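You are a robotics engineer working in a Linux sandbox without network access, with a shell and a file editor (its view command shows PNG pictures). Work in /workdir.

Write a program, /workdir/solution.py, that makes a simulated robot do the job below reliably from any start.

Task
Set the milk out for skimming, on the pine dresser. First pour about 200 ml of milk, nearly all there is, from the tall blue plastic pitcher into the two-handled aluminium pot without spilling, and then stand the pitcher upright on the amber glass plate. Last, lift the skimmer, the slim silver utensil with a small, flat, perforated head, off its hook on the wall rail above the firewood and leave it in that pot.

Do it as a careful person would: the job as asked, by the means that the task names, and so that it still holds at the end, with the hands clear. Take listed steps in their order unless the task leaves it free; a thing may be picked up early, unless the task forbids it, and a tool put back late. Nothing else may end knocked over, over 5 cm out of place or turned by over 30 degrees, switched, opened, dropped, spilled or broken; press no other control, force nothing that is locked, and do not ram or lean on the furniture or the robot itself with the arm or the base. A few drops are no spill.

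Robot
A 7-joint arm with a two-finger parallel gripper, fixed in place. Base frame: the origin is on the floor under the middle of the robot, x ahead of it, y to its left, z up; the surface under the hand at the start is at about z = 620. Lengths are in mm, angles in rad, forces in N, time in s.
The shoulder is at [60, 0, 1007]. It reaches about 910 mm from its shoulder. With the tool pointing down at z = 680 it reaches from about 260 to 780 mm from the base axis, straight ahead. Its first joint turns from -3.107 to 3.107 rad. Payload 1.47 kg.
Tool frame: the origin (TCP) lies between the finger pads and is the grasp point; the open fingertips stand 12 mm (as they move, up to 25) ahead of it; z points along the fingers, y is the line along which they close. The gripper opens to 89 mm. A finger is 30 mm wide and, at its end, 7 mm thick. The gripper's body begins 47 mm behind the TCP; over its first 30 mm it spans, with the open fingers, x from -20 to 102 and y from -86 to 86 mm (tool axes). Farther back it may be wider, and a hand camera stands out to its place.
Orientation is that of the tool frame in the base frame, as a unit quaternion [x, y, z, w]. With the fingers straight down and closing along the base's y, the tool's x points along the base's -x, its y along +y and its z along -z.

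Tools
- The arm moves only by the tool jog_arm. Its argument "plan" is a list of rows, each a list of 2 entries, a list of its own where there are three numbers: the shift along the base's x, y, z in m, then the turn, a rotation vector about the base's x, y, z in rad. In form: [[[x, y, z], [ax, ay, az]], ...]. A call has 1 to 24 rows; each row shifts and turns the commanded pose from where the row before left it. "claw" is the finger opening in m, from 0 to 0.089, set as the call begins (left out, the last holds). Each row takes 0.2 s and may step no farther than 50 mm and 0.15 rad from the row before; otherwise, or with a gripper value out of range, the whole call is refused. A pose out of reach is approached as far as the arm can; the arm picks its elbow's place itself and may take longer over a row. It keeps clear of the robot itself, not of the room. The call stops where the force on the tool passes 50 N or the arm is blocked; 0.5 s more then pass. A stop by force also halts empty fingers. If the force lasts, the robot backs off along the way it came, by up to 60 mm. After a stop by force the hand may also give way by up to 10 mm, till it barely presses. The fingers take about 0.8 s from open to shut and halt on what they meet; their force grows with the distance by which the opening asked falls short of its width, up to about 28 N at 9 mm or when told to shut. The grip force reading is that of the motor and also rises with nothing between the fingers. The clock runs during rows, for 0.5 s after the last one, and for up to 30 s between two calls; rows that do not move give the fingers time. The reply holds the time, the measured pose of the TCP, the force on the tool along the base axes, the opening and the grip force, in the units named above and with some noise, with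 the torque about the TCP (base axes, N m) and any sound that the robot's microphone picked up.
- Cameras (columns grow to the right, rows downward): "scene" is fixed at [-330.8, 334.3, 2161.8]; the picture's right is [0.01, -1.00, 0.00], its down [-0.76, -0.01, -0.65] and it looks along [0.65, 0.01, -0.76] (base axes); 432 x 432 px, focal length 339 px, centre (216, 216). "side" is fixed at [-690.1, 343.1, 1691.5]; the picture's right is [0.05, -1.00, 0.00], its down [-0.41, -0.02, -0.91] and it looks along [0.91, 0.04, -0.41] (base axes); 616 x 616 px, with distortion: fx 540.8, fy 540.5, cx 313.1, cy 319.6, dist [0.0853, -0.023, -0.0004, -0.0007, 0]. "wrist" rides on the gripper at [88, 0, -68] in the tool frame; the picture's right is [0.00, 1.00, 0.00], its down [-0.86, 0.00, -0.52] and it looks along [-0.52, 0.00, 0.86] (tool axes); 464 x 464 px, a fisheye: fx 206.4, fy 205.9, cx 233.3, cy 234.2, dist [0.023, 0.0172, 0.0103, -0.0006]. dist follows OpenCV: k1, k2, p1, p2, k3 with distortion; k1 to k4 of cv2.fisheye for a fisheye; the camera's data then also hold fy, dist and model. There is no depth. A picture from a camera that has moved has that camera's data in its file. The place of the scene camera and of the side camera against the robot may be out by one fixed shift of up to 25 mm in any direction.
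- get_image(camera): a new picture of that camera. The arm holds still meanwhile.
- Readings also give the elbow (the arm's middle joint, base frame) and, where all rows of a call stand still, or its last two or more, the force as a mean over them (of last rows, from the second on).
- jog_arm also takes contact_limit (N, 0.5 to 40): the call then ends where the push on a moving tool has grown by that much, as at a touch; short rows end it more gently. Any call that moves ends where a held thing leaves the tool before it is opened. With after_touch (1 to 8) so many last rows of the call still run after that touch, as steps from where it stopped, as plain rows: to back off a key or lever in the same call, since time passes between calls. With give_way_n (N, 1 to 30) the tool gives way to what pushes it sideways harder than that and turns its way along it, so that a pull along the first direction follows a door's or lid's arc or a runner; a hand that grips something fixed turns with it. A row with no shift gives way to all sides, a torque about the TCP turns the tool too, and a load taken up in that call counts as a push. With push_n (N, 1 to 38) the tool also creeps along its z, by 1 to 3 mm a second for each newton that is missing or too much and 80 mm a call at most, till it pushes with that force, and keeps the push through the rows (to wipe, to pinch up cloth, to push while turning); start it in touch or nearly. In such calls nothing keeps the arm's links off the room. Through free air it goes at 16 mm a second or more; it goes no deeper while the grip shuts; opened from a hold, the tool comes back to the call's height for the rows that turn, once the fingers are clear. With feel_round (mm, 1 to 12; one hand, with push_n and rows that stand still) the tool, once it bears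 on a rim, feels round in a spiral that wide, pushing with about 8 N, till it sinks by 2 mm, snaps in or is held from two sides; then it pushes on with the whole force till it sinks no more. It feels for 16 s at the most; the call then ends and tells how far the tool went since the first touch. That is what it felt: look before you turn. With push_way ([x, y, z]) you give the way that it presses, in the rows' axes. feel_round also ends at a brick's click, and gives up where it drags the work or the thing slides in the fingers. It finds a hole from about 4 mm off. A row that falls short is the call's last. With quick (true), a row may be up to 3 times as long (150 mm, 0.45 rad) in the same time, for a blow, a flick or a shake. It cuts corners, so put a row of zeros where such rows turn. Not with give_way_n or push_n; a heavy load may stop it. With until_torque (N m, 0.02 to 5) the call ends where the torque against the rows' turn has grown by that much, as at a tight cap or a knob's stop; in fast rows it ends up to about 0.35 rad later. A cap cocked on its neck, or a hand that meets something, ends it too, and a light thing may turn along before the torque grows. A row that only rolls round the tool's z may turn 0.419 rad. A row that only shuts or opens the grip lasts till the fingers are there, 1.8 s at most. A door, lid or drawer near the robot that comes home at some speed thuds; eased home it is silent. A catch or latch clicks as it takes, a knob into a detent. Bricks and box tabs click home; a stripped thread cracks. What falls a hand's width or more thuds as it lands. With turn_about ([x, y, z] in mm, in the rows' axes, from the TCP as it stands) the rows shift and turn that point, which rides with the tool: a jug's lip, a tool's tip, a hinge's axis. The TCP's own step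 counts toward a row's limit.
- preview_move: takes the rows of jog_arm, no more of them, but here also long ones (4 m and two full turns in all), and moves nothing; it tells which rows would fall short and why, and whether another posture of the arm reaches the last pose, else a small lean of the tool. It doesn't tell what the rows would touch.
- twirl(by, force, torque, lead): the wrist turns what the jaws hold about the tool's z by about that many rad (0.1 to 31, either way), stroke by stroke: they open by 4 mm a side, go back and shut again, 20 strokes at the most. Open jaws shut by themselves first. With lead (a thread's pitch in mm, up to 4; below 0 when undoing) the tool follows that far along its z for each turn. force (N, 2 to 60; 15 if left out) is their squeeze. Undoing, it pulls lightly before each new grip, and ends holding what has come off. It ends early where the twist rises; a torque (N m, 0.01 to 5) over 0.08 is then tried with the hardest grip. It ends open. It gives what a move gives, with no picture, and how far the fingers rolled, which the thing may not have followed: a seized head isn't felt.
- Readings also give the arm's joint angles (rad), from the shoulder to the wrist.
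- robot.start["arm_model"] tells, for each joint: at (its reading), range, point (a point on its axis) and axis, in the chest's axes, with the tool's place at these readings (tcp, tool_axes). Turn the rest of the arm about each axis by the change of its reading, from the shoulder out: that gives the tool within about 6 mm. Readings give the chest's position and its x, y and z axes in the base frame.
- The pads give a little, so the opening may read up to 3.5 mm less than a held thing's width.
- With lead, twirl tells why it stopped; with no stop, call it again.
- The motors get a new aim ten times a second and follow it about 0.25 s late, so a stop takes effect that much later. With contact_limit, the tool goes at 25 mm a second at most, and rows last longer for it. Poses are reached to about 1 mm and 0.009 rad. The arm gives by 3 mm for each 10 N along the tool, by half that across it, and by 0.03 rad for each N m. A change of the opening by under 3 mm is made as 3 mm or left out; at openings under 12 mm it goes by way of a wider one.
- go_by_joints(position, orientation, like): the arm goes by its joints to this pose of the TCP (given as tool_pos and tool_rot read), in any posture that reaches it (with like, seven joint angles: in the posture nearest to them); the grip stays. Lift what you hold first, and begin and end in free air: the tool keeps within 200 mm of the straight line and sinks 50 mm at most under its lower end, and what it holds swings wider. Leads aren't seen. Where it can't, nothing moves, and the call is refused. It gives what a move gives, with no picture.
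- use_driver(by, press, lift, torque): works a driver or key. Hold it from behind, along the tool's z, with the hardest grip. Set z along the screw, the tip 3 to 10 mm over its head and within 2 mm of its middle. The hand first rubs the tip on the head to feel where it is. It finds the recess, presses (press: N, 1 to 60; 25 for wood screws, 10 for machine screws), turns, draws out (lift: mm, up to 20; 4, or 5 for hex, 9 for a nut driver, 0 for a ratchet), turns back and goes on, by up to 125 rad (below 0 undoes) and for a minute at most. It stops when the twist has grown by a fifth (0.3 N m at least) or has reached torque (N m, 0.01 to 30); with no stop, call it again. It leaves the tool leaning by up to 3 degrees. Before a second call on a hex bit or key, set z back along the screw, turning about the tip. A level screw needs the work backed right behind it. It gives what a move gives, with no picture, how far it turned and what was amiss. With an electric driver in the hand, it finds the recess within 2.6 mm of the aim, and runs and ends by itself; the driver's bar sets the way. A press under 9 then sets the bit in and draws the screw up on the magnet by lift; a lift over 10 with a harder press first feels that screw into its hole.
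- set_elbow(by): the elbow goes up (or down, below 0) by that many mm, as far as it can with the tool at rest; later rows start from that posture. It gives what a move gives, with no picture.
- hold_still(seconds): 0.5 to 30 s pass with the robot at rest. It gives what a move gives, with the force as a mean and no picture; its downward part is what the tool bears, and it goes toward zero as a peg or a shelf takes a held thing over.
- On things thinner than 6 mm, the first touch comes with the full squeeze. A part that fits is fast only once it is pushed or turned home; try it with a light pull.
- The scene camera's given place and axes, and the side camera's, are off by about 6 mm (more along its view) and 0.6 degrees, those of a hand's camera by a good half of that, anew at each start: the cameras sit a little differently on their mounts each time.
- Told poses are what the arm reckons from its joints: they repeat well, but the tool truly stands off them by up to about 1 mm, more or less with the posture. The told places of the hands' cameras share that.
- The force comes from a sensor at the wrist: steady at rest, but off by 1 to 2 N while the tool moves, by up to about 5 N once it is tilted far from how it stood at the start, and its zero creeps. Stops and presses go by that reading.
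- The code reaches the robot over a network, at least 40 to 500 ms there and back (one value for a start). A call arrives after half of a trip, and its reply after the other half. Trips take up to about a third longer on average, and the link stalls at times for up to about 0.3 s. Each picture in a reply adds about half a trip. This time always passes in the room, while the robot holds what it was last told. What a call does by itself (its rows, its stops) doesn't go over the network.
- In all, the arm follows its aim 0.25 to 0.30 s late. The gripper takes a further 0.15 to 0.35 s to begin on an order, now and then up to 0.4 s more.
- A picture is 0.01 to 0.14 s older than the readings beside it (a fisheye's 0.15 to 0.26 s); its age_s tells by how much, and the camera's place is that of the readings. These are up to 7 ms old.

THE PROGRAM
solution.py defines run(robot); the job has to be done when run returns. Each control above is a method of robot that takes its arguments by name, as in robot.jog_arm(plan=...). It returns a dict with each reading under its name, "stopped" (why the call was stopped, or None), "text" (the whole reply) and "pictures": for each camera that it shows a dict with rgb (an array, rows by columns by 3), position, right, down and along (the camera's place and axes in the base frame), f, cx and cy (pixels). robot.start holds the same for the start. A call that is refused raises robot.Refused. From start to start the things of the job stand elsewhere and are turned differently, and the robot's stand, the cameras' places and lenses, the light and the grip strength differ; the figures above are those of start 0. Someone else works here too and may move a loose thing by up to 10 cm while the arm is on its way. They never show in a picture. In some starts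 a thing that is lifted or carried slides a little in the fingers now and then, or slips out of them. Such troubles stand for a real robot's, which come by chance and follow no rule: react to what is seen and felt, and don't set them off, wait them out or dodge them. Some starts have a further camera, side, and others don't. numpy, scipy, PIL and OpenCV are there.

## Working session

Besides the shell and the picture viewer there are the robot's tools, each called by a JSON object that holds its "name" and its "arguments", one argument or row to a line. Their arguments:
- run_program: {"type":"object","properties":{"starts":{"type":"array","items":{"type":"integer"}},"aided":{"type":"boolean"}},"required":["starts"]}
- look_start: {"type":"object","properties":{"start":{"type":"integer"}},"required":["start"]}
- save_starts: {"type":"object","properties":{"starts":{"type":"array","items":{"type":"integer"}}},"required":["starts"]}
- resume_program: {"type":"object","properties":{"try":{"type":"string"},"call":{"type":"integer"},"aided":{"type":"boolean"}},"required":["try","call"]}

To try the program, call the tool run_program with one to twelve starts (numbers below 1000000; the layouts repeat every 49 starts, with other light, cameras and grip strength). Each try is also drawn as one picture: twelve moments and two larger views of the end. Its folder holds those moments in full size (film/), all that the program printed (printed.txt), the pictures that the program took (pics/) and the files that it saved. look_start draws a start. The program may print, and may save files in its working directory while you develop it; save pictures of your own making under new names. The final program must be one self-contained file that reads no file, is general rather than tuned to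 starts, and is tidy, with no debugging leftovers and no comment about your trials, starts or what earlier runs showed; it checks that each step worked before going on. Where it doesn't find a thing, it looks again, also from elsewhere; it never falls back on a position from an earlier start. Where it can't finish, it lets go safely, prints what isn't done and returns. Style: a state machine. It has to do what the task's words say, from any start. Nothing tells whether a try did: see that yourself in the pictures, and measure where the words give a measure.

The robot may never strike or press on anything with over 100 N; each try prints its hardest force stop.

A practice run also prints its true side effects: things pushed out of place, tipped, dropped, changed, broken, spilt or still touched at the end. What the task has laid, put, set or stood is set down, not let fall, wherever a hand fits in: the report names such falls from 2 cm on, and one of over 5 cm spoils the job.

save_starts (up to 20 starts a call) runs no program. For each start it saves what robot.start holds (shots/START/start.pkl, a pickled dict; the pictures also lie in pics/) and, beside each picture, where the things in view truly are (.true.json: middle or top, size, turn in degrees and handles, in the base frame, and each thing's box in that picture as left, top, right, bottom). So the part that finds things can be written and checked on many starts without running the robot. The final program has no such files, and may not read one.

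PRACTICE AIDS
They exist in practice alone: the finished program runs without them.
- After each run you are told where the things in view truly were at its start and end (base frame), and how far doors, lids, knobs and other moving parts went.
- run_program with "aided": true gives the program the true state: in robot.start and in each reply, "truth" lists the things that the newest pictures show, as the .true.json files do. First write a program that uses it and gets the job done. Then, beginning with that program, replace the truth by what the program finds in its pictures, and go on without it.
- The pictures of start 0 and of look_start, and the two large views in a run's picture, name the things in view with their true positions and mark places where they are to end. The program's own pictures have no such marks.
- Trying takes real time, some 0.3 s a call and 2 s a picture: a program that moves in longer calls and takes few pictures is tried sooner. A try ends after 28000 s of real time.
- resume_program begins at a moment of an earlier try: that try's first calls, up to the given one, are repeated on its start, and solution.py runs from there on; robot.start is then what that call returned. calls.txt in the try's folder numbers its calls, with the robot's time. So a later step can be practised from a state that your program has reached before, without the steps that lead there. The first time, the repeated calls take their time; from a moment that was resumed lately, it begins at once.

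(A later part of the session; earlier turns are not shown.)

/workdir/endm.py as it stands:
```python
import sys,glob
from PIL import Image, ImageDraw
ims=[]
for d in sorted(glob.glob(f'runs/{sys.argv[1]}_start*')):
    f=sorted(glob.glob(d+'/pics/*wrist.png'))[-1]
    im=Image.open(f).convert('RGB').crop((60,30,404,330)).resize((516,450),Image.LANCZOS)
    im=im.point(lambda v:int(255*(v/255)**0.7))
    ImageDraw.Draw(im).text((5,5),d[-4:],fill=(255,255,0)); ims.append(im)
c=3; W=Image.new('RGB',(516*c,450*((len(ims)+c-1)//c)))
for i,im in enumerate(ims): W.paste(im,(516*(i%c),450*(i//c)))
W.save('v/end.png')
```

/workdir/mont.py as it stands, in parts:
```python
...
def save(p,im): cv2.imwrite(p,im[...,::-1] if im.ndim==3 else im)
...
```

{"name": "run_program", "arguments": {
  "starts": [2451,2455,2456,2460,2463,2469,2472,2476,2481,2487,2490,2497],
  "aided": false
}}

```text
start 2451: the program ran to its end; ended at 365 s after 224 calls; force stops 0; side effects: none; picture: runs/022_start2451/film.png
truly, at the start (base frame, mm): water pitcher middle [416.0, 640.0, 935.0], turned -10.0 degrees; milk boiler middle [434.0, 321.0, 930.0], turned 47.0 degrees; amber plate middle [628.0, 590.0, 877.0], turned -83.0 degrees; skimmer middle [676.0, -330.0, 1453.0], turned -90.0 degrees; iron skillet middle [676.0, -130.0, 1454.0], turned -90.0 degrees; enamel mug middle [644.0, 283.0, 1239.0], turned -90.0 degrees
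truly, at the end (base frame, mm): water pitcher middle [608.0, 587.0, 939.0], turned -166.0 degrees; milk boiler middle [434.0, 321.0, 930.0], turned 47.0 degrees; amber plate middle [628.0, 590.0, 877.0], turned -83.0 degrees; skimmer middle [432.0, 382.0, 992.0], turned 2.0 degrees; enamel mug middle [644.0, 283.0, 1239.0], turned -90.0 degrees; enamel mug middle [644.0, 448.0, 1239.0], turned -91.0 degrees; preserve jar middle [643.0, 393.0, 1550.0], turned -96.0 degrees; preserve jar middle [644.0, 279.0, 1575.0], turned -92.0 degrees; enamel mug middle [646.0, 615.0, 1239.0], turned -90.0 degrees; preserve jar middle [644.0, 512.0, 1550.0], turned -102.0 degrees
truly, parts that move: dresser top drawer slides from 0 (shut) to 304 (open) mm: 0 at the start, 0 to 0 on the way, 0 at the end
of 220 ml, 188 are poured by the tilt and 185 by weight
of 220 ml, 203 are poured by the tilt and 203 by weight
done (about 203 ml poured)

start 2455: the program ran to its end; ended at 354 s after 187 calls; force stops 0; side effects: none; picture: runs/022_start2455/film.png
truly, at the start (base frame, mm): water pitcher middle [382.0, 633.0, 935.0], turned 132.0 degrees; milk boiler middle [415.0, 372.0, 930.0], turned -7.0 degrees; amber plate middle [607.0, 592.0, 877.0], turned -174.0 degrees; skimmer middle [726.0, -280.0, 1453.0], turned -90.0 degrees; iron skillet middle [726.0, -80.0, 1454.0], turned -90.0 degrees
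truly, at the end (base frame, mm): water pitcher middle [587.0, 592.0, 939.0], turned -179.0 degrees; milk boiler middle [415.0, 372.0, 930.0], turned -7.0 degrees; amber plate middle [607.0, 592.0, 877.0], turned -174.0 degrees; skimmer middle [382.0, 425.0, 992.0], turned 35.0 degrees; enamel mug middle [694.0, 333.0, 1239.0], turned -90.0 degrees; enamel mug middle [694.0, 498.0, 1239.0], turned -91.0 degrees; preserve jar middle [693.0, 443.0, 1550.0], turned -96.0 degrees; preserve jar middle [694.0, 329.0, 1575.0], turned -92.0 degrees
truly, parts that move: dresser top drawer slides from 0 (shut) to 304 (open) mm: 0 at the start, 0 to 0 on the way, 0 at the end
of 217 ml, 200 are poured by the tilt and 202 by weight
done (about 201 ml poured)

start 2456: the program ran to its end; ended at 368 s after 212 calls; force stops 0; side effects: none; picture: runs/022_start2456/film.png
truly, at the start (base frame, mm): water pitcher middle [353.0, 582.0, 935.0], turned -162.0 degrees; milk boiler middle [457.0, 279.0, 930.0], turned -180.0 degrees; amber plate middle [622.0, 601.0, 877.0], turned 89.0 degrees; skimmer middle [676.0, -330.0, 1453.0], turned -90.0 degrees; iron skillet middle [676.0, -130.0, 1454.0], turned -90.0 degrees; enamel mug middle [644.0, 283.0, 1239.0], turned -90.0 degrees
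truly, at the end (base frame, mm): water pitcher middle [599.0, 600.0, 939.0], turned -178.0 degrees; milk boiler middle [457.0, 279.0, 930.0], turned -180.0 degrees; amber plate middle [622.0, 601.0, 877.0], turned 89.0 degrees; skimmer middle [456.0, 341.0, 993.0], turned 1.0 degrees; enamel mug middle [644.0, 283.0, 1239.0], turned -90.0 degrees; enamel mug middle [644.0, 448.0, 1239.0], turned -91.0 degrees; preserve jar middle [644.0, 279.0, 1575.0], turned -92.0 degrees; preserve jar middle [643.0, 393.0, 1550.0], turned -96.0 degrees; enamel mug middle [646.0, 615.0, 1239.0], turned -90.0 degrees; preserve jar middle [644.0, 512.0, 1550.0], turned -102.0 degrees
truly, parts that move: dresser top drawer slides from 0 (shut) to 304 (open) mm: 0 at the start, 0 to 0 on the way, 0 at the end
of 219 ml, 202 are poured by the tilt and 206 by weight
done (about 204 ml poured)

start 2460: the program ran to its end; ended at 335 s after 189 calls; force stops 0; side effects: none; picture: runs/022_start2460/film.png
truly, at the start (base frame, mm): water pitcher middle [353.0, 404.0, 935.0], turned 108.0 degrees; milk boiler middle [393.0, 209.0, 930.0], turned 6.0 degrees; amber plate middle [600.0, 418.0, 877.0], turned 90.0 degrees; skimmer middle [676.0, -430.0, 1453.0], turned -90.0 degrees; enamel mug middle [644.0, 183.0, 1239.0], turned -90.0 degrees; enamel mug middle [644.0, 348.0, 1239.0], turned -91.0 degrees
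truly, at the end (base frame, mm): water pitcher middle [582.0, 425.0, 939.0], turned 166.0 degrees; milk boiler middle [393.0, 209.0, 930.0], turned 6.0 degrees; amber plate middle [600.0, 418.0, 877.0], turned 90.0 degrees; skimmer middle [379.0, 270.0, 992.0], turned 19.0 degrees; enamel mug middle [644.0, 183.0, 1239.0], turned -90.0 degrees; enamel mug middle [644.0, 348.0, 1239.0], turned -91.0 degrees; preserve jar middle [643.0, 293.0, 1550.0], turned -96.0 degrees; preserve jar middle [644.0, 179.0, 1575.0], turned -92.0 degrees; enamel mug middle [646.0, 515.0, 1239.0], turned -90.0 degrees
truly, parts that move: dresser top drawer slides from 0 (shut) to 304 (open) mm: 0 at the start, 0 to 0 on the way, 0 at the end
of 222 ml, 200 are poured by the tilt and 195 by weight
done (about 198 ml poured)

start 2463: the program ran to its end; ended at 316 s after 192 calls; force stops 0; side effects: none; picture: runs/022_start2463/film.png
truly, at the start (base frame, mm): water pitcher middle [661.0, 136.0, 935.0], turned -50.0 degrees; milk boiler middle [604.0, -124.0, 930.0], turned 132.0 degrees; amber plate middle [853.0, -47.0, 877.0], turned 45.0 degrees; skimmer middle [244.0, -711.0, 1453.0], turned -135.0 degrees; enamel mug middle [655.0, -255.0, 1239.0], turned -135.0 degrees; enamel mug middle [772.0, -138.0, 1239.0], turned -136.0 degrees
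truly, at the end (base frame, mm): water pitcher middle [836.0, -37.0, 939.0], turned 150.0 degrees; milk boiler middle [604.0, -124.0, 930.0], turned 132.0 degrees; amber plate middle [853.0, -47.0, 877.0], turned 45.0 degrees; skimmer middle [621.0, -64.0, 993.0], turned -13.0 degrees; enamel mug middle [655.0, -255.0, 1239.0], turned -135.0 degrees; enamel mug middle [772.0, -138.0, 1239.0], turned -136.0 degrees; preserve jar middle [733.0, -177.0, 1550.0], turned -141.0 degrees; enamel mug middle [892.0, -21.0, 1239.0], turned -135.0 degrees; preserve jar middle [653.0, -258.0, 1575.0], turned -137.0 degrees; preserve jar middle [817.0, -93.0, 1550.0], turned -147.0 degrees
truly, parts that move: dresser top drawer slides from 0 (shut) to 304 (open) mm: 0 at the start, 0 to 0 on the way, 0 at the end
of 220 ml, 202 are poured by the tilt and 208 by weight
the skimmer has slid in the fingers by up to 20 mm
done (about 205 ml poured)

start 2469: the program ran to its end; ended at 317 s after 204 calls; force stops 0; side effects: none; picture: runs/022_start2469/film.png
truly, at the start (base frame, mm): water pitcher middle [356.0, 553.0, 935.0], turned 32.0 degrees; milk boiler middle [470.0, 290.0, 930.0], turned 177.0 degrees; amber plate middle [595.0, 539.0, 877.0], turned -100.0 degrees; skimmer middle [676.0, -330.0, 1453.0], turned -90.0 degrees; iron skillet middle [676.0, -130.0, 1454.0], turned -90.0 degrees; enamel mug middle [644.0, 283.0, 1239.0], turned -90.0 degrees
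truly, at the end (base frame, mm): water pitcher middle [577.0, 534.0, 939.0], turned -164.0 degrees; milk boiler middle [470.0, 290.0, 930.0], turned 177.0 degrees; amber plate middle [595.0, 539.0, 877.0], turned -100.0 degrees; skimmer middle [432.0, 338.0, 992.0], turned 42.0 degrees; enamel mug middle [644.0, 283.0, 1239.0], turned -90.0 degrees; enamel mug middle [644.0, 448.0, 1239.0], turned -91.0 degrees; preserve jar middle [644.0, 279.0, 1575.0], turned -92.0 degrees; preserve jar middle [643.0, 393.0, 1550.0], turned -96.0 degrees; enamel mug middle [646.0, 615.0, 1239.0], turned -90.0 degrees; preserve jar middle [644.0, 512.0, 1550.0], turned -102.0 degrees
truly, parts that move: dresser top drawer slides from 0 (shut) to 304 (open) mm: 0 at the start, 0 to 0 on the way, 0 at the end
of 221 ml, 188 are poured by the tilt and 206 by weight
done (about 197 ml poured)

start 2472: the program ran to its end; ended at 319 s after 198 calls; force stops 0; side effects: none; picture: runs/022_start2472/film.png
truly, at the start (base frame, mm): water pitcher middle [698.0, 259.0, 935.0], turned -131.0 degrees; milk boiler middle [522.0, 47.0, 930.0], turned -36.0 degrees; amber plate middle [822.0, 86.0, 877.0], turned 140.0 degrees; skimmer middle [315.0, -570.0, 1453.0], turned -135.0 degrees; enamel mug middle [726.0, -114.0, 1239.0], turned -135.0 degrees
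truly, at the end (base frame, mm): water pitcher middle [803.0, 89.0, 939.0], turned -179.0 degrees; milk boiler middle [522.0, 46.0, 930.0], turned -36.0 degrees; amber plate middle [822.0, 86.0, 877.0], turned 140.0 degrees; skimmer middle [550.0, 102.0, 992.0], turned -24.0 degrees; enamel mug middle [726.0, -114.0, 1239.0], turned -135.0 degrees; enamel mug middle [843.0, 3.0, 1239.0], turned -136.0 degrees; preserve jar middle [724.0, -117.0, 1575.0], turned -137.0 degrees; preserve jar middle [804.0, -35.0, 1550.0], turned -141.0 degrees
truly, parts that move: dresser top drawer slides from 0 (shut) to 304 (open) mm: 0 at the start, 0 to 0 on the way, 0 at the end
the pitcher has slid in the fingers by up to 11 mm
the pitcher has slid in the fingers by up to 11 mm
of 218 ml, 201 are poured by the tilt and 197 by weight
done (about 199 ml poured)

start 2476: the program ran to its end; ended at 357 s after 194 calls; force stops 0; side effects: none; picture: runs/022_start2476/film.png
truly, at the start (base frame, mm): water pitcher middle [670.0, 167.0, 935.0], turned 19.0 degrees; milk boiler middle [523.0, -110.0, 930.0], turned -157.0 degrees; amber plate middle [802.0, 4.0, 877.0], turned 45.0 degrees; skimmer middle [244.0, -711.0, 1453.0], turned -135.0 degrees; enamel mug middle [655.0, -255.0, 1239.0], turned -135.0 degrees; enamel mug middle [772.0, -138.0, 1239.0], turned -136.0 degrees
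truly, at the end (base frame, mm): water pitcher middle [793.0, 20.0, 939.0], turned 136.0 degrees; milk boiler middle [522.0, -110.0, 930.0], turned -157.0 degrees; amber plate middle [802.0, 4.0, 877.0], turned 45.0 degrees; skimmer middle [576.0, -78.0, 992.0], turned -53.0 degrees; enamel mug middle [655.0, -255.0, 1239.0], turned -135.0 degrees; enamel mug middle [772.0, -138.0, 1239.0], turned -136.0 degrees; preserve jar middle [733.0, -177.0, 1550.0], turned -141.0 degrees; preserve jar middle [653.0, -258.0, 1575.0], turned -137.0 degrees; enamel mug middle [892.0, -21.0, 1239.0], turned -135.0 degrees; preserve jar middle [817.0, -93.0, 1550.0], turned -147.0 degrees
truly, parts that move: dresser top drawer slides from 0 (shut) to 304 (open) mm: 0 at the start, 0 to 0 on the way, 0 at the end
of 217 ml, 200 are poured by the tilt and 195 by weight
the skimmer has slid in the fingers by up to 14 mm
done (about 197 ml poured)

start 2481: the program ran to its end; ended at 309 s after 185 calls; force stops 0; side effects: none; picture: runs/022_start2481/film.png
truly, at the start (base frame, mm): water pitcher middle [631.0, 126.0, 935.0], turned 134.0 degrees; milk boiler middle [475.0, -89.0, 930.0], turned -70.0 degrees; amber plate middle [829.0, -34.0, 877.0], turned 32.0 degrees; skimmer middle [244.0, -711.0, 1453.0], turned -135.0 degrees; enamel mug middle [655.0, -255.0, 1239.0], turned -135.0 degrees; enamel mug middle [772.0, -138.0, 1239.0], turned -136.0 degrees
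truly, at the end (base frame, mm): water pitcher middle [817.0, -23.0, 939.0], turned 150.0 degrees; milk boiler middle [475.0, -89.0, 930.0], turned -70.0 degrees; amber plate middle [829.0, -34.0, 877.0], turned 32.0 degrees; skimmer middle [510.0, -37.0, 992.0], turned -27.0 degrees; enamel mug middle [655.0, -255.0, 1239.0], turned -135.0 degrees; enamel mug middle [772.0, -138.0, 1239.0], turned -136.0 degrees; preserve jar middle [653.0, -258.0, 1575.0], turned -137.0 degrees; preserve jar middle [733.0, -177.0, 1550.0], turned -141.0 degrees
truly, parts that move: dresser top drawer slides from 0 (shut) to 304 (open) mm: 0 at the start, 0 to 0 on the way, 0 at the end
of 216 ml, 200 are poured by the tilt and 184 by weight
done (about 192 ml poured)

start 2487: the program ran to its end; ended at 321 s after 188 calls; force stops 0; side effects: none; picture: runs/022_start2487/film.png
truly, at the start (base frame, mm): water pitcher middle [627.0, 103.0, 935.0], turned 177.0 degrees; milk boiler middle [541.0, -162.0, 930.0], turned 132.0 degrees; amber plate middle [805.0, -57.0, 877.0], turned -54.0 degrees; skimmer middle [244.0, -711.0, 1453.0], turned -135.0 degrees; enamel mug middle [655.0, -255.0, 1239.0], turned -135.0 degrees; enamel mug middle [772.0, -138.0, 1239.0], turned -136.0 degrees
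truly, at the end (base frame, mm): water pitcher middle [797.0, -39.0, 939.0], turned 120.0 degrees; milk boiler middle [541.0, -162.0, 930.0], turned 132.0 degrees; amber plate middle [805.0, -57.0, 877.0], turned -54.0 degrees; skimmer middle [575.0, -111.0, 992.0], turned -32.0 degrees; enamel mug middle [655.0, -255.0, 1239.0], turned -135.0 degrees; enamel mug middle [772.0, -138.0, 1239.0], turned -136.0 degrees; preserve jar middle [653.0, -258.0, 1575.0], turned -137.0 degrees; preserve jar middle [733.0, -177.0, 1550.0], turned -141.0 degrees; enamel mug middle [892.0, -21.0, 1239.0], turned -135.0 degrees; preserve jar middle [817.0, -93.0, 1550.0], turned -147.0 degrees
of 240 ml, 201 are poured by the tilt and 182 by weight
the pitcher has slid in the fingers by up to 11 mm
done (about 192 ml poured)

start 2490: the program ran to its end; ended at 284 s after 179 calls; force stops 0; side effects: none; picture: runs/022_start2490/film.png
truly, at the start (base frame, mm): water pitcher middle [374.0, 449.0, 935.0], turned -147.0 degrees; milk boiler middle [469.0, 170.0, 930.0], turned 6.0 degrees; amber plate middle [598.0, 433.0, 877.0], turned 174.0 degrees; skimmer middle [676.0, -430.0, 1453.0], turned -90.0 degrees; enamel mug middle [644.0, 183.0, 1239.0], turned -90.0 degrees; enamel mug middle [644.0, 348.0, 1239.0], turned -91.0 degrees
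truly, at the end (base frame, mm): water pitcher middle [581.0, 429.0, 939.0], turned -164.0 degrees; milk boiler middle [469.0, 170.0, 930.0], turned 6.0 degrees; amber plate middle [598.0, 433.0, 877.0], turned 174.0 degrees; skimmer middle [432.0, 121.0, 994.0], turned -39.0 degrees; enamel mug middle [644.0, 183.0, 1239.0], turned -90.0 degrees; enamel mug middle [644.0, 348.0, 1239.0], turned -91.0 degrees; preserve jar middle [644.0, 179.0, 1575.0], turned -92.0 degrees; preserve jar middle [643.0, 293.0, 1550.0], turned -96.0 degrees; enamel mug middle [646.0, 515.0, 1239.0], turned -90.0 degrees; preserve jar middle [644.0, 412.0, 1550.0], turned -102.0 degrees
truly, parts that move: dresser top drawer slides from 0 (shut) to 304 (open) mm: 0 at the start, 0 to 0 on the way, 0 at the end
of 223 ml, 201 are poured by the tilt and 202 by weight
done (about 201 ml poured)

start 2497: the program ran to its end; ended at 482 s after 254 calls; force stops 0; side effects: none; picture: runs/022_start2497/film.png
truly, at the start (base frame, mm): water pitcher middle [647.0, 58.0, 935.0], turned 49.0 degrees; milk boiler middle [518.0, -118.0, 930.0], turned 45.0 degrees; amber plate middle [801.0, -47.0, 877.0], turned 45.0 degrees; skimmer middle [244.0, -711.0, 1453.0], turned -135.0 degrees; enamel mug middle [655.0, -255.0, 1239.0], turned -135.0 degrees; enamel mug middle [772.0, -138.0, 1239.0], turned -136.0 degrees
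truly, at the end (base frame, mm): water pitcher middle [792.0, -29.0, 939.0], turned 122.0 degrees; milk boiler middle [518.0, -118.0, 930.0], turned 45.0 degrees; amber plate middle [801.0, -47.0, 877.0], turned 45.0 degrees; skimmer middle [563.0, -75.0, 993.0], turned -45.0 degrees; enamel mug middle [655.0, -255.0, 1239.0], turned -135.0 degrees; enamel mug middle [772.0, -138.0, 1239.0], turned -136.0 degrees; preserve jar middle [653.0, -258.0, 1575.0], turned -137.0 degrees; preserve jar middle [733.0, -177.0, 1550.0], turned -141.0 degrees; enamel mug middle [892.0, -21.0, 1239.0], turned -135.0 degrees; preserve jar middle [817.0, -93.0, 1550.0], turned -147.0 degrees
truly, parts that move: dresser top drawer slides from 0 (shut) to 304 (open) mm: 0 at the start, 0 to 0 on the way, 0 at the end
of 220 ml, 171 are poured by the tilt and 164 by weight
of 220 ml, 202 are poured by the tilt and 191 by weight
the pitcher has slid in the fingers by up to 42 mm
stand_on_plate: the pitcher is about to slip out
the pitcher has slid in the fingers by up to 13 mm
the pitcher has slid in the fingers by up to 22 mm
the pitcher has slid in the fingers by up to 12 mm
done (about 197 ml poured)
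```

```bash
cd /workdir; sed -i 's/c=3;/c=4;/; s/resize((516,450)/resize((430,375)/; s/516\*/430*/g; s/450\*/375*/g' endm.py; python endm.py 022
```

```text
(no output)
```

View /workdir/v/end.png

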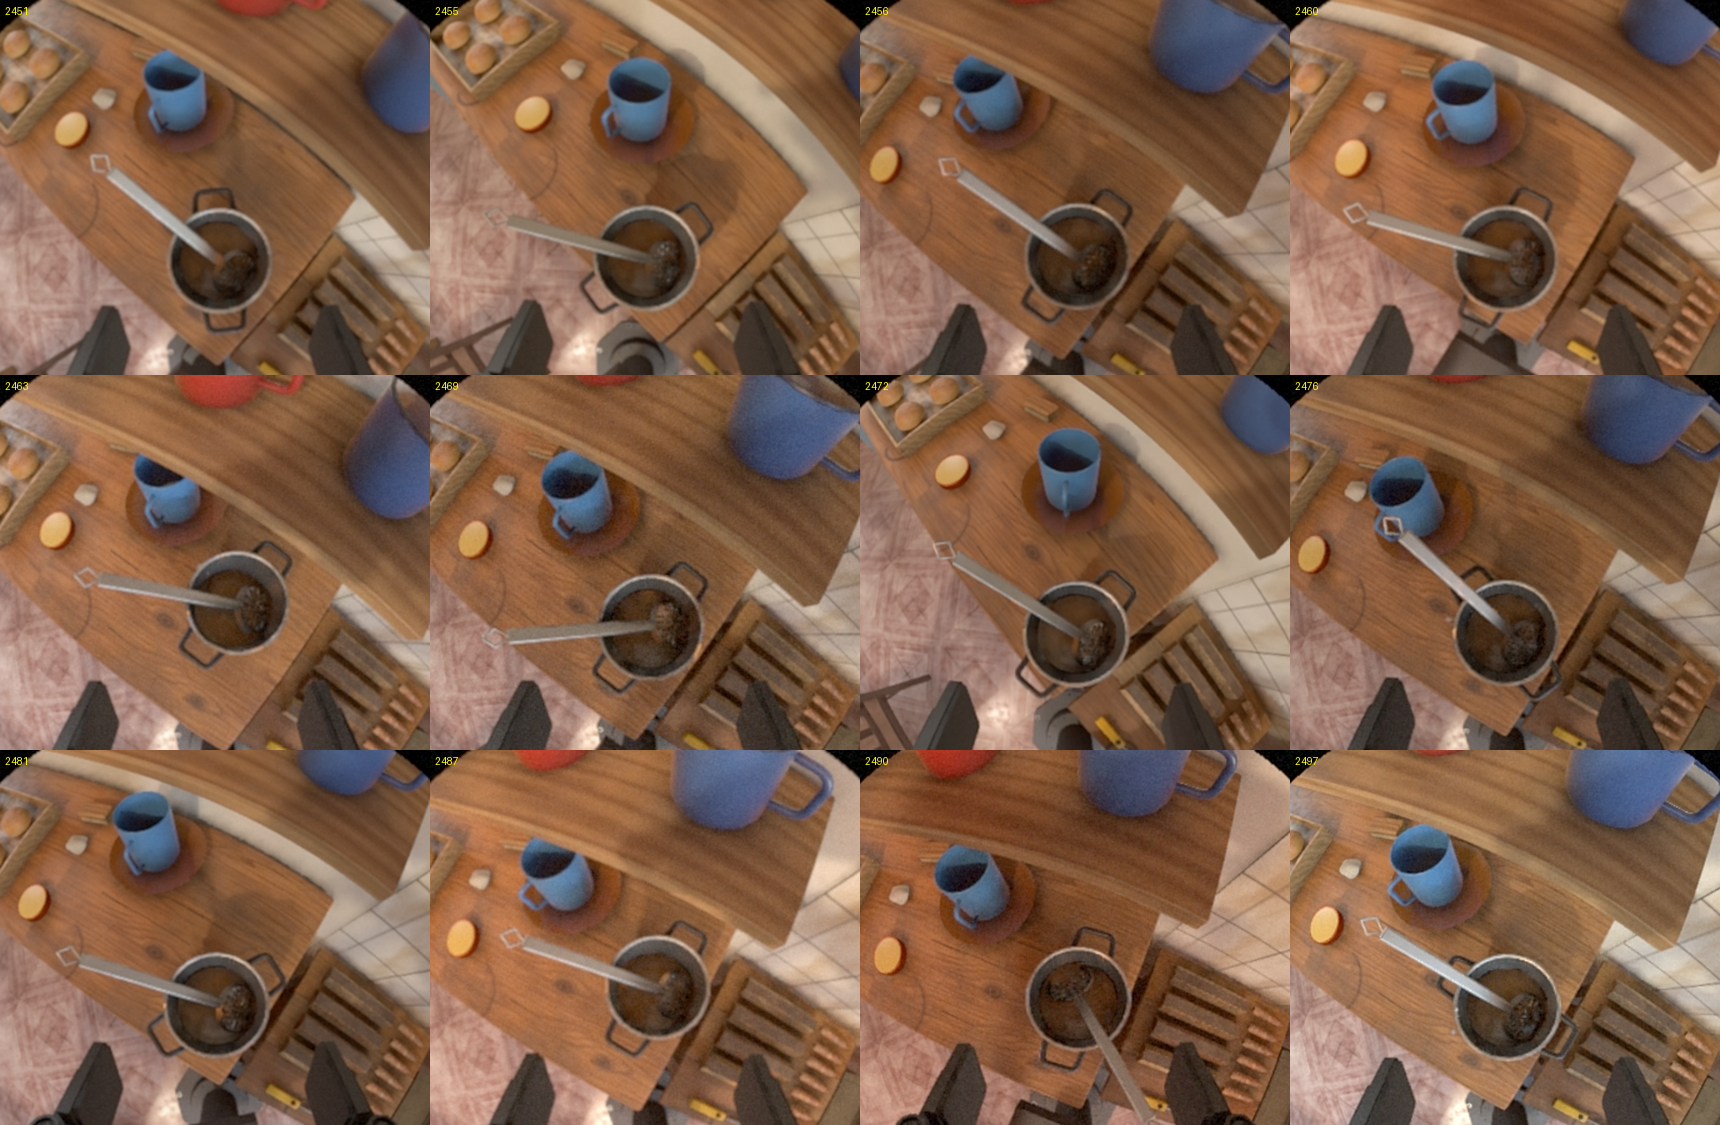

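{"name": "run_program", "arguments": {
  "starts": [490002,490004,490007,490008,490009,490011,490014,490015,490016,490018,490020,490021],
  "aided": false
}}

```text
start 490002: the program ran to its end; ended at 327 s after 189 calls; force stops 0; side effects: none; picture: runs/023_start490002/film.png
truly, at the start (base frame, mm): water pitcher middle [399.0, 608.0, 935.0], turned -179.0 degrees; milk boiler middle [548.0, 252.0, 930.0], turned 58.0 degrees; amber plate middle [649.0, 531.0, 877.0], turned 98.0 degrees; skimmer middle [726.0, -380.0, 1453.0], turned -90.0 degrees
truly, at the end (base frame, mm): water pitcher middle [631.0, 534.0, 939.0], turned -180.0 degrees; milk boiler middle [548.0, 252.0, 930.0], turned 58.0 degrees; amber plate middle [649.0, 531.0, 877.0], turned 98.0 degrees; skimmer middle [523.0, 308.0, 993.0], turned 25.0 degrees; enamel mug middle [694.0, 233.0, 1239.0], turned -90.0 degrees; enamel mug middle [694.0, 398.0, 1239.0], turned -91.0 degrees; preserve jar middle [693.0, 343.0, 1550.0], turned -96.0 degrees; preserve jar middle [694.0, 229.0, 1575.0], turned -92.0 degrees; enamel mug middle [696.0, 565.0, 1239.0], turned -90.0 degrees; preserve jar middle [694.0, 462.0, 1550.0], turned -102.0 degrees
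truly, parts that move: dresser top drawer slides from 0 (shut) to 304 (open) mm: 0 at the start, 0 to 0 on the way, 0 at the end
of 216 ml, 201 are poured by the tilt and 209 by weight
done (about 205 ml poured)

start 490004: the program ran to its end; ended at 409 s after 224 calls; force stops 0; side effects: none; picture: runs/023_start490004/film.png
truly, at the start (base frame, mm): water pitcher middle [356.0, 500.0, 935.0], turned -84.0 degrees; milk boiler middle [509.0, 217.0, 930.0], turned -151.0 degrees; amber plate middle [568.0, 489.0, 877.0], turned 85.0 degrees; skimmer middle [676.0, -380.0, 1453.0], turned -90.0 degrees; iron skillet middle [676.0, -180.0, 1454.0], turned -90.0 degrees; enamel mug middle [644.0, 233.0, 1239.0], turned -90.0 degrees
truly, at the end (base frame, mm): water pitcher middle [548.0, 482.0, 939.0], turned -163.0 degrees; milk boiler middle [509.0, 217.0, 930.0], turned -151.0 degrees; amber plate middle [568.0, 489.0, 877.0], turned 85.0 degrees; skimmer middle [480.0, 272.0, 993.0], turned 29.0 degrees; enamel mug middle [644.0, 233.0, 1239.0], turned -90.0 degrees; enamel mug middle [644.0, 398.0, 1239.0], turned -91.0 degrees; preserve jar middle [644.0, 229.0, 1575.0], turned -92.0 degrees; preserve jar middle [643.0, 343.0, 1550.0], turned -96.0 degrees; enamel mug middle [646.0, 565.0, 1239.0], turned -90.0 degrees
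truly, parts that move: dresser top drawer slides from 0 (shut) to 304 (open) mm: 0 at the start, 0 to 0 on the way, 0 at the end
of 222 ml, 175 are poured by the tilt and 168 by weight
of 222 ml, 204 are poured by the tilt and 196 by weight
the pitcher has slid in the fingers by up to 11 mm
the pitcher has slid in the fingers by up to 10 mm
the skimmer has slid in the fingers by up to 23 mm
done (about 200 ml poured)

start 490007: the program ran to its end; ended at 370 s after 247 calls; force stops 0; side effects: none; picture: runs/023_start490007/film.png
truly, at the start (base frame, mm): water pitcher middle [324.0, 598.0, 935.0], turned 14.0 degrees; milk boiler middle [397.0, 282.0, 930.0], turned 52.0 degrees; amber plate middle [595.0, 594.0, 877.0], turned -87.0 degrees; skimmer middle [676.0, -330.0, 1453.0], turned -90.0 degrees; iron skillet middle [676.0, -130.0, 1454.0], turned -90.0 degrees; enamel mug middle [644.0, 283.0, 1239.0], turned -90.0 degrees
truly, at the end (base frame, mm): water pitcher middle [576.0, 579.0, 939.0], turned -136.0 degrees; milk boiler middle [397.0, 282.0, 930.0], turned 52.0 degrees; amber plate middle [595.0, 594.0, 877.0], turned -87.0 degrees; skimmer middle [382.0, 342.0, 992.0], turned 10.0 degrees; enamel mug middle [644.0, 283.0, 1239.0], turned -90.0 degrees; enamel mug middle [644.0, 448.0, 1239.0], turned -91.0 degrees; preserve jar middle [644.0, 279.0, 1575.0], turned -92.0 degrees; preserve jar middle [643.0, 393.0, 1550.0], turned -96.0 degrees
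truly, parts that move: dresser top drawer slides from 0 (shut) to 304 (open) mm: 0 at the start, 0 to 0 on the way, 0 at the end
the pitcher has slid in the fingers by up to 15 mm
the pitcher has slid in the fingers by up to 13 mm
of 231 ml, 145 are poured by the tilt and 137 by weight
of 231 ml, 203 are poured by the tilt and 197 by weight
the pitcher has slid in the fingers by up to 36 mm
done (about 200 ml poured)

start 490008: the program ran to its end; ended at 328 s after 194 calls; force stops 0; side effects: none; picture: runs/023_start490008/film.png
truly, at the start (base frame, mm): water pitcher middle [379.0, 482.0, 935.0], turned -120.0 degrees; milk boiler middle [508.0, 174.0, 930.0], turned -15.0 degrees; amber plate middle [600.0, 505.0, 877.0], turned 90.0 degrees; skimmer middle [676.0, -430.0, 1453.0], turned -90.0 degrees; enamel mug middle [644.0, 183.0, 1239.0], turned -90.0 degrees; enamel mug middle [644.0, 348.0, 1239.0], turned -91.0 degrees
truly, at the end (base frame, mm): water pitcher middle [584.0, 499.0, 939.0], turned -165.0 degrees; milk boiler middle [508.0, 174.0, 930.0], turned -15.0 degrees; amber plate middle [600.0, 505.0, 877.0], turned 90.0 degrees; skimmer middle [459.0, 136.0, 994.0], turned -58.0 degrees; enamel mug middle [644.0, 183.0, 1239.0], turned -90.0 degrees; enamel mug middle [644.0, 348.0, 1239.0], turned -91.0 degrees; preserve jar middle [644.0, 179.0, 1575.0], turned -92.0 degrees; preserve jar middle [643.0, 293.0, 1550.0], turned -96.0 degrees; enamel mug middle [646.0, 515.0, 1239.0], turned -90.0 degrees; preserve jar middle [644.0, 412.0, 1550.0], turned -102.0 degrees
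truly, parts that move: dresser top drawer slides from 0 (shut) to 304 (open) mm: 0 at the start, 0 to 0 on the way, 0 at the end
the pitcher has slid in the fingers by up to 12 mm
of 226 ml, 210 are poured by the tilt and 197 by weight
done (about 204 ml poured)

start 490009: the program ran to its end; ended at 340 s after 206 calls; force stops 0; side effects: none; picture: runs/023_start490009/film.png
truly, at the start (base frame, mm): water pitcher middle [395.0, 505.0, 935.0], turned -95.0 degrees; milk boiler middle [372.0, 214.0, 930.0], turned -94.0 degrees; amber plate middle [600.0, 471.0, 877.0], turned 166.0 degrees; skimmer middle [676.0, -380.0, 1453.0], turned -90.0 degrees; iron skillet middle [676.0, -180.0, 1454.0], turned -90.0 degrees; enamel mug middle [644.0, 233.0, 1239.0], turned -90.0 degrees
truly, at the end (base frame, mm): water pitcher middle [581.0, 468.0, 939.0], turned -165.0 degrees; milk boiler middle [372.0, 214.0, 930.0], turned -94.0 degrees; amber plate middle [600.0, 471.0, 877.0], turned 166.0 degrees; skimmer middle [357.0, 274.0, 992.0], turned 12.0 degrees; enamel mug middle [644.0, 233.0, 1239.0], turned -90.0 degrees; enamel mug middle [644.0, 398.0, 1239.0], turned -91.0 degrees; preserve jar middle [644.0, 229.0, 1575.0], turned -92.0 degrees; preserve jar middle [643.0, 343.0, 1550.0], turned -96.0 degrees
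truly, parts that move: dresser top drawer slides from 0 (shut) to 304 (open) mm: 0 at the start, 0 to 0 on the way, 0 at the end
of 220 ml, 198 are poured by the tilt and 221 by weight
take_skimmer: the skimmer is not seen ahead of the fingers
done (about 209 ml poured)

start 490011: the program ran to its end; ended at 361 s after 188 calls; force stops 0; side effects: none; picture: runs/023_start490011/film.png
truly, at the start (base frame, mm): water pitcher middle [343.0, 524.0, 935.0], turned -152.0 degrees; milk boiler middle [463.0, 179.0, 930.0], turned 169.0 degrees; amber plate middle [554.0, 470.0, 877.0], turned 90.0 degrees; skimmer middle [676.0, -430.0, 1453.0], turned -90.0 degrees; enamel mug middle [644.0, 183.0, 1239.0], turned -90.0 degrees; iron skillet middle [676.0, -230.0, 1454.0], turned -90.0 degrees
truly, at the end (base frame, mm): water pitcher middle [534.0, 466.0, 939.0], turned -166.0 degrees; milk boiler middle [463.0, 179.0, 930.0], turned 169.0 degrees; amber plate middle [554.0, 470.0, 877.0], turned 90.0 degrees; skimmer middle [455.0, 240.0, 992.0], turned 4.0 degrees; enamel mug middle [644.0, 183.0, 1239.0], turned -90.0 degrees; enamel mug middle [644.0, 348.0, 1239.0], turned -91.0 degrees; preserve jar middle [644.0, 179.0, 1575.0], turned -92.0 degrees; preserve jar middle [643.0, 293.0, 1550.0], turned -96.0 degrees; enamel mug middle [646.0, 515.0, 1239.0], turned -90.0 degrees; preserve jar middle [644.0, 412.0, 1550.0], turned -102.0 degrees
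truly, parts that move: dresser top drawer slides from 0 (shut) to 304 (open) mm: 0 at the start, 0 to 0 on the way, 0 at the end
of 224 ml, 208 are poured by the tilt and 233 by weight
done (about 221 ml poured)

start 490014: the program ran to its end; ended at 423 s after 222 calls; force stops 0; side effects: none; picture: runs/023_start490014/film.png
truly, at the start (base frame, mm): water pitcher middle [328.0, 379.0, 935.0], turned -90.0 degrees; milk boiler middle [506.0, 157.0, 930.0], turned -165.0 degrees; amber plate middle [637.0, 449.0, 877.0], turned -8.0 degrees; skimmer middle [676.0, -430.0, 1453.0], turned -90.0 degrees; enamel mug middle [644.0, 183.0, 1239.0], turned -90.0 degrees; enamel mug middle [644.0, 348.0, 1239.0], turned -91.0 degrees; preserve jar middle [644.0, 179.0, 1575.0], turned -92.0 degrees; preserve jar middle [643.0, 293.0, 1550.0], turned -96.0 degrees; iron skillet middle [676.0, -230.0, 1454.0], turned -90.0 degrees
truly, at the end (base frame, mm): water pitcher middle [625.0, 435.0, 939.0], turned -135.0 degrees; milk boiler middle [506.0, 157.0, 930.0], turned -165.0 degrees; amber plate middle [637.0, 449.0, 877.0], turned -8.0 degrees; skimmer middle [469.0, 106.0, 994.0], turned -34.0 degrees; enamel mug middle [644.0, 183.0, 1239.0], turned -90.0 degrees; enamel mug middle [644.0, 348.0, 1239.0], turned -91.0 degrees; preserve jar middle [644.0, 179.0, 1575.0], turned -92.0 degrees; preserve jar middle [643.0, 293.0, 1550.0], turned -96.0 degrees; enamel mug middle [646.0, 515.0, 1239.0], turned -90.0 degrees
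truly, parts that move: dresser top drawer slides from 0 (shut) to 304 (open) mm: 0 at the start, 0 to 0 on the way, 0 at the end
the pitcher has slid in the fingers by up to 12 mm
of 228 ml, 175 are poured by the tilt and 165 by weight
of 228 ml, 208 are poured by the tilt and 182 by weight
done (about 195 ml poured)

start 490015: the program ran to its end; ended at 344 s after 196 calls; force stops 0; side effects: none; picture: runs/023_start490015/film.png
truly, at the start (base frame, mm): water pitcher middle [373.0, 614.0, 935.0], turned 106.0 degrees; milk boiler middle [472.0, 280.0, 930.0], turned 82.0 degrees; amber plate middle [600.0, 597.0, 877.0], turned 90.0 degrees; skimmer middle [676.0, -330.0, 1453.0], turned -90.0 degrees; iron skillet middle [676.0, -130.0, 1454.0], turned -90.0 degrees; enamel mug middle [644.0, 283.0, 1239.0], turned -90.0 degrees
truly, at the end (base frame, mm): water pitcher middle [579.0, 596.0, 939.0], turned 180.0 degrees; milk boiler middle [472.0, 280.0, 930.0], turned 82.0 degrees; amber plate middle [600.0, 597.0, 877.0], turned 90.0 degrees; skimmer middle [432.0, 327.0, 992.0], turned 39.0 degrees; enamel mug middle [644.0, 283.0, 1239.0], turned -90.0 degrees; enamel mug middle [644.0, 448.0, 1239.0], turned -91.0 degrees; preserve jar middle [644.0, 279.0, 1575.0], turned -92.0 degrees; preserve jar middle [643.0, 393.0, 1550.0], turned -96.0 degrees; enamel mug middle [646.0, 615.0, 1239.0], turned -90.0 degrees; preserve jar middle [644.0, 512.0, 1550.0], turned -102.0 degrees
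truly, parts that move: dresser top drawer slides from 0 (shut) to 304 (open) mm: 0 at the start, 0 to 0 on the way, 0 at the end
of 221 ml, 202 are poured by the tilt and 212 by weight
done (about 207 ml poured)

start 490016: the program ran to its end; ended at 470 s after 233 calls; force stops 0; side effects: none; picture: runs/023_start490016/film.png
truly, at the start (base frame, mm): water pitcher middle [325.0, 409.0, 935.0], turned 9.0 degrees; milk boiler middle [360.0, 168.0, 930.0], turned 15.0 degrees; amber plate middle [620.0, 470.0, 877.0], turned 90.0 degrees; skimmer middle [676.0, -430.0, 1453.0], turned -90.0 degrees; enamel mug middle [644.0, 183.0, 1239.0], turned -90.0 degrees; enamel mug middle [644.0, 348.0, 1239.0], turned -91.0 degrees
truly, at the end (base frame, mm): water pitcher middle [603.0, 463.0, 939.0], turned -151.0 degrees; milk boiler middle [360.0, 168.0, 930.0], turned 15.0 degrees; amber plate middle [620.0, 470.0, 877.0], turned 90.0 degrees; skimmer middle [344.0, 228.0, 993.0], turned 16.0 degrees; enamel mug middle [644.0, 183.0, 1239.0], turned -90.0 degrees; enamel mug middle [644.0, 348.0, 1239.0], turned -91.0 degrees; preserve jar middle [644.0, 179.0, 1575.0], turned -92.0 degrees
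truly, parts that move: dresser top drawer slides from 0 (shut) to 304 (open) mm: 0 at the start, 0 to 0 on the way, 0 at the end
of 229 ml, 182 are poured by the tilt and 183 by weight
of 229 ml, 190 are poured by the tilt and 192 by weight
done (about 191 ml poured)

start 490018: the program ran to its end; ended at 325 s after 197 calls; force stops 0; side effects: none; picture: runs/023_start490018/film.png
truly, at the start (base frame, mm): water pitcher middle [334.0, 488.0, 935.0], turned -44.0 degrees; milk boiler middle [404.0, 209.0, 930.0], turned 144.0 degrees; amber plate middle [600.0, 467.0, 877.0], turned 86.0 degrees; skimmer middle [676.0, -430.0, 1453.0], turned -90.0 degrees; enamel mug middle [644.0, 183.0, 1239.0], turned -90.0 degrees; iron skillet middle [676.0, -230.0, 1454.0], turned -90.0 degrees
truly, at the end (base frame, mm): water pitcher middle [578.0, 461.0, 939.0], turned -179.0 degrees; milk boiler middle [404.0, 209.0, 930.0], turned 144.0 degrees; amber plate middle [600.0, 467.0, 877.0], turned 86.0 degrees; skimmer middle [386.0, 268.0, 992.0], turned 12.0 degrees; enamel mug middle [644.0, 183.0, 1239.0], turned -90.0 degrees; enamel mug middle [644.0, 348.0, 1239.0], turned -91.0 degrees; preserve jar middle [643.0, 293.0, 1550.0], turned -96.0 degrees; preserve jar middle [644.0, 179.0, 1575.0], turned -92.0 degrees; enamel mug middle [646.0, 515.0, 1239.0], turned -90.0 degrees
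truly, parts that move: dresser top drawer slides from 0 (shut) to 304 (open) mm: 0 at the start, 0 to 0 on the way, 0 at the end
of 219 ml, 201 are poured by the tilt and 206 by weight
done (about 204 ml poured)

start 490020: the program ran to its end; ended at 295 s after 179 calls; force stops 0; side effects: none; picture: runs/023_start490020/film.png
truly, at the start (base frame, mm): water pitcher middle [680.0, 84.0, 935.0], turned 168.0 degrees; milk boiler middle [545.0, -95.0, 930.0], turned -28.0 degrees; amber plate middle [855.0, -49.0, 877.0], turned 45.0 degrees; skimmer middle [244.0, -711.0, 1453.0], turned -135.0 degrees; enamel mug middle [655.0, -255.0, 1239.0], turned -135.0 degrees; enamel mug middle [772.0, -138.0, 1239.0], turned -136.0 degrees
truly, at the end (base frame, mm): water pitcher middle [839.0, -37.0, 939.0], turned 152.0 degrees; milk boiler middle [545.0, -96.0, 930.0], turned -28.0 degrees; amber plate middle [855.0, -49.0, 877.0], turned 45.0 degrees; skimmer middle [588.0, -51.0, 992.0], turned -44.0 degrees; enamel mug middle [655.0, -255.0, 1239.0], turned -135.0 degrees; enamel mug middle [772.0, -138.0, 1239.0], turned -136.0 degrees; preserve jar middle [733.0, -177.0, 1550.0], turned -141.0 degrees; preserve jar middle [653.0, -258.0, 1575.0], turned -137.0 degrees; enamel mug middle [892.0, -21.0, 1239.0], turned -135.0 degrees; preserve jar middle [817.0, -93.0, 1550.0], turned -147.0 degrees
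truly, parts that move: dresser top drawer slides from 0 (shut) to 304 (open) mm: 0 at the start, 0 to 0 on the way, 0 at the end
of 221 ml, 199 are poured by the tilt and 197 by weight
done (about 198 ml poured)

start 490021: the program ran to its end; ended at 324 s after 208 calls; force stops 0; side effects: none; picture: runs/023_start490021/film.png
truly, at the start (base frame, mm): water pitcher middle [354.0, 523.0, 935.0], turned 56.0 degrees; milk boiler middle [346.0, 235.0, 930.0], turned 70.0 degrees; amber plate middle [634.0, 450.0, 877.0], turned -27.0 degrees; skimmer middle [676.0, -380.0, 1453.0], turned -90.0 degrees; enamel mug middle [644.0, 233.0, 1239.0], turned -90.0 degrees; iron skillet middle [676.0, -180.0, 1454.0], turned -90.0 degrees
truly, at the end (base frame, mm): water pitcher middle [617.0, 455.0, 939.0], turned 165.0 degrees; milk boiler middle [346.0, 235.0, 930.0], turned 70.0 degrees; amber plate middle [634.0, 450.0, 877.0], turned -27.0 degrees; skimmer middle [312.0, 287.0, 992.0], turned 28.0 degrees; enamel mug middle [644.0, 233.0, 1239.0], turned -90.0 degrees; enamel mug middle [644.0, 398.0, 1239.0], turned -91.0 degrees
truly, parts that move: dresser top drawer slides from 0 (shut) to 304 (open) mm: 0 at the start, 0 to 0 on the way, 0 at the end
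of 221 ml, 198 are poured by the tilt and 208 by weight
done (about 203 ml poured)
```

```bash
cd /workdir; python endm.py 023; d=runs/023_start490009; ls $d/pics/*wrist.png | tail -22 | tr '\n' ' '; tail -62 $d/calls.txt | cut -c1-110 | head -40; python - <<'EOF'
import glob
from PIL import Image, ImageDraw
fs=sorted(glob.glob('/workdir/runs/023_start490009/pics/*wrist.png'))[-17:-5]
W=Image.new('RGB',(464*4,464*3))
for i,f in enumerate(fs):
    im=Image.open(f).convert('RGB'); ImageDraw.Draw(im).text((5,5),f[-14:],fill=(255,255,0)); W.paste(im,(464*(i%4),464*(i//4)))
W.save('/workdir/v/a.png')
EOF
```

```text
runs/023_start490009/pics/149_wrist.png runs/023_start490009/pics/152_wrist.png runs/023_start490009/pics/155_wrist.png runs/023_start490009/pics/158_wrist.png runs/023_start490009/pics/162_wrist.png runs/023_start490009/pics/164_wrist.png runs/023_start490009/pics/171_wrist.png runs/023_start490009/pics/174_wrist.png runs/023_start490009/pics/181_wrist.png runs/023_start490009/pics/185_wrist.png runs/023_start490009/pics/191_wrist.png runs/023_start490009/pics/194_wrist.png runs/023_start490009/pics/201_wrist.png runs/023_start490009/pics/205_wrist.png runs/023_start490009/pics/208_wrist.png runs/023_start490009/pics/212_wrist.png runs/023_start490009/pics/217_wrist.png runs/023_start490009/pics/220_wrist.png runs/023_start490009/pics/223_wrist.png runs/023_start490009/pics/227_wrist.png runs/023_start490009/pics/230_wrist.png runs/023_start490009/pics/241_wrist.png 145 210.0 s jog_arm
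146 211.1 s hold_still
147 211.2 s get_image
148 218.4 s jog_arm
149 221.2 s go_by_joints
150 226.9 s jog_arm
151 228.7 s jog_arm
152 229.8 s hold_still
153 229.9 s get_image
154 233.6 s jog_arm
155 234.7 s hold_still
156 234.8 s get_image
157 237.2 s jog_arm
158 240.7 s jog_arm
159 246.5 s jog_arm
160 247.6 s hold_still
161 247.7 s get_image
162 249.4 s jog_arm
163 250.5 s hold_still
164 250.6 s get_image
165 257.9 s jog_arm
166 261.0 s go_by_joints
167 266.7 s jog_arm
168 270.9 s jog_arm
169 272.0 s hold_still
170 272.1 s get_image
171 276.4 s jog_arm
172 277.5 s hold_still
173 277.6 s get_image
174 280.1 s jog_arm
175 281.2 s hold_still
176 281.3 s get_image
177 283.5 s jog_arm
178 286.4 s jog_arm
179 287.4 s hold_still
180 287.5 s get_image
181 293.8 s jog_arm
182 296.0 s jog_arm
183 297.1 s hold_still
184 297.2 s get_image
```

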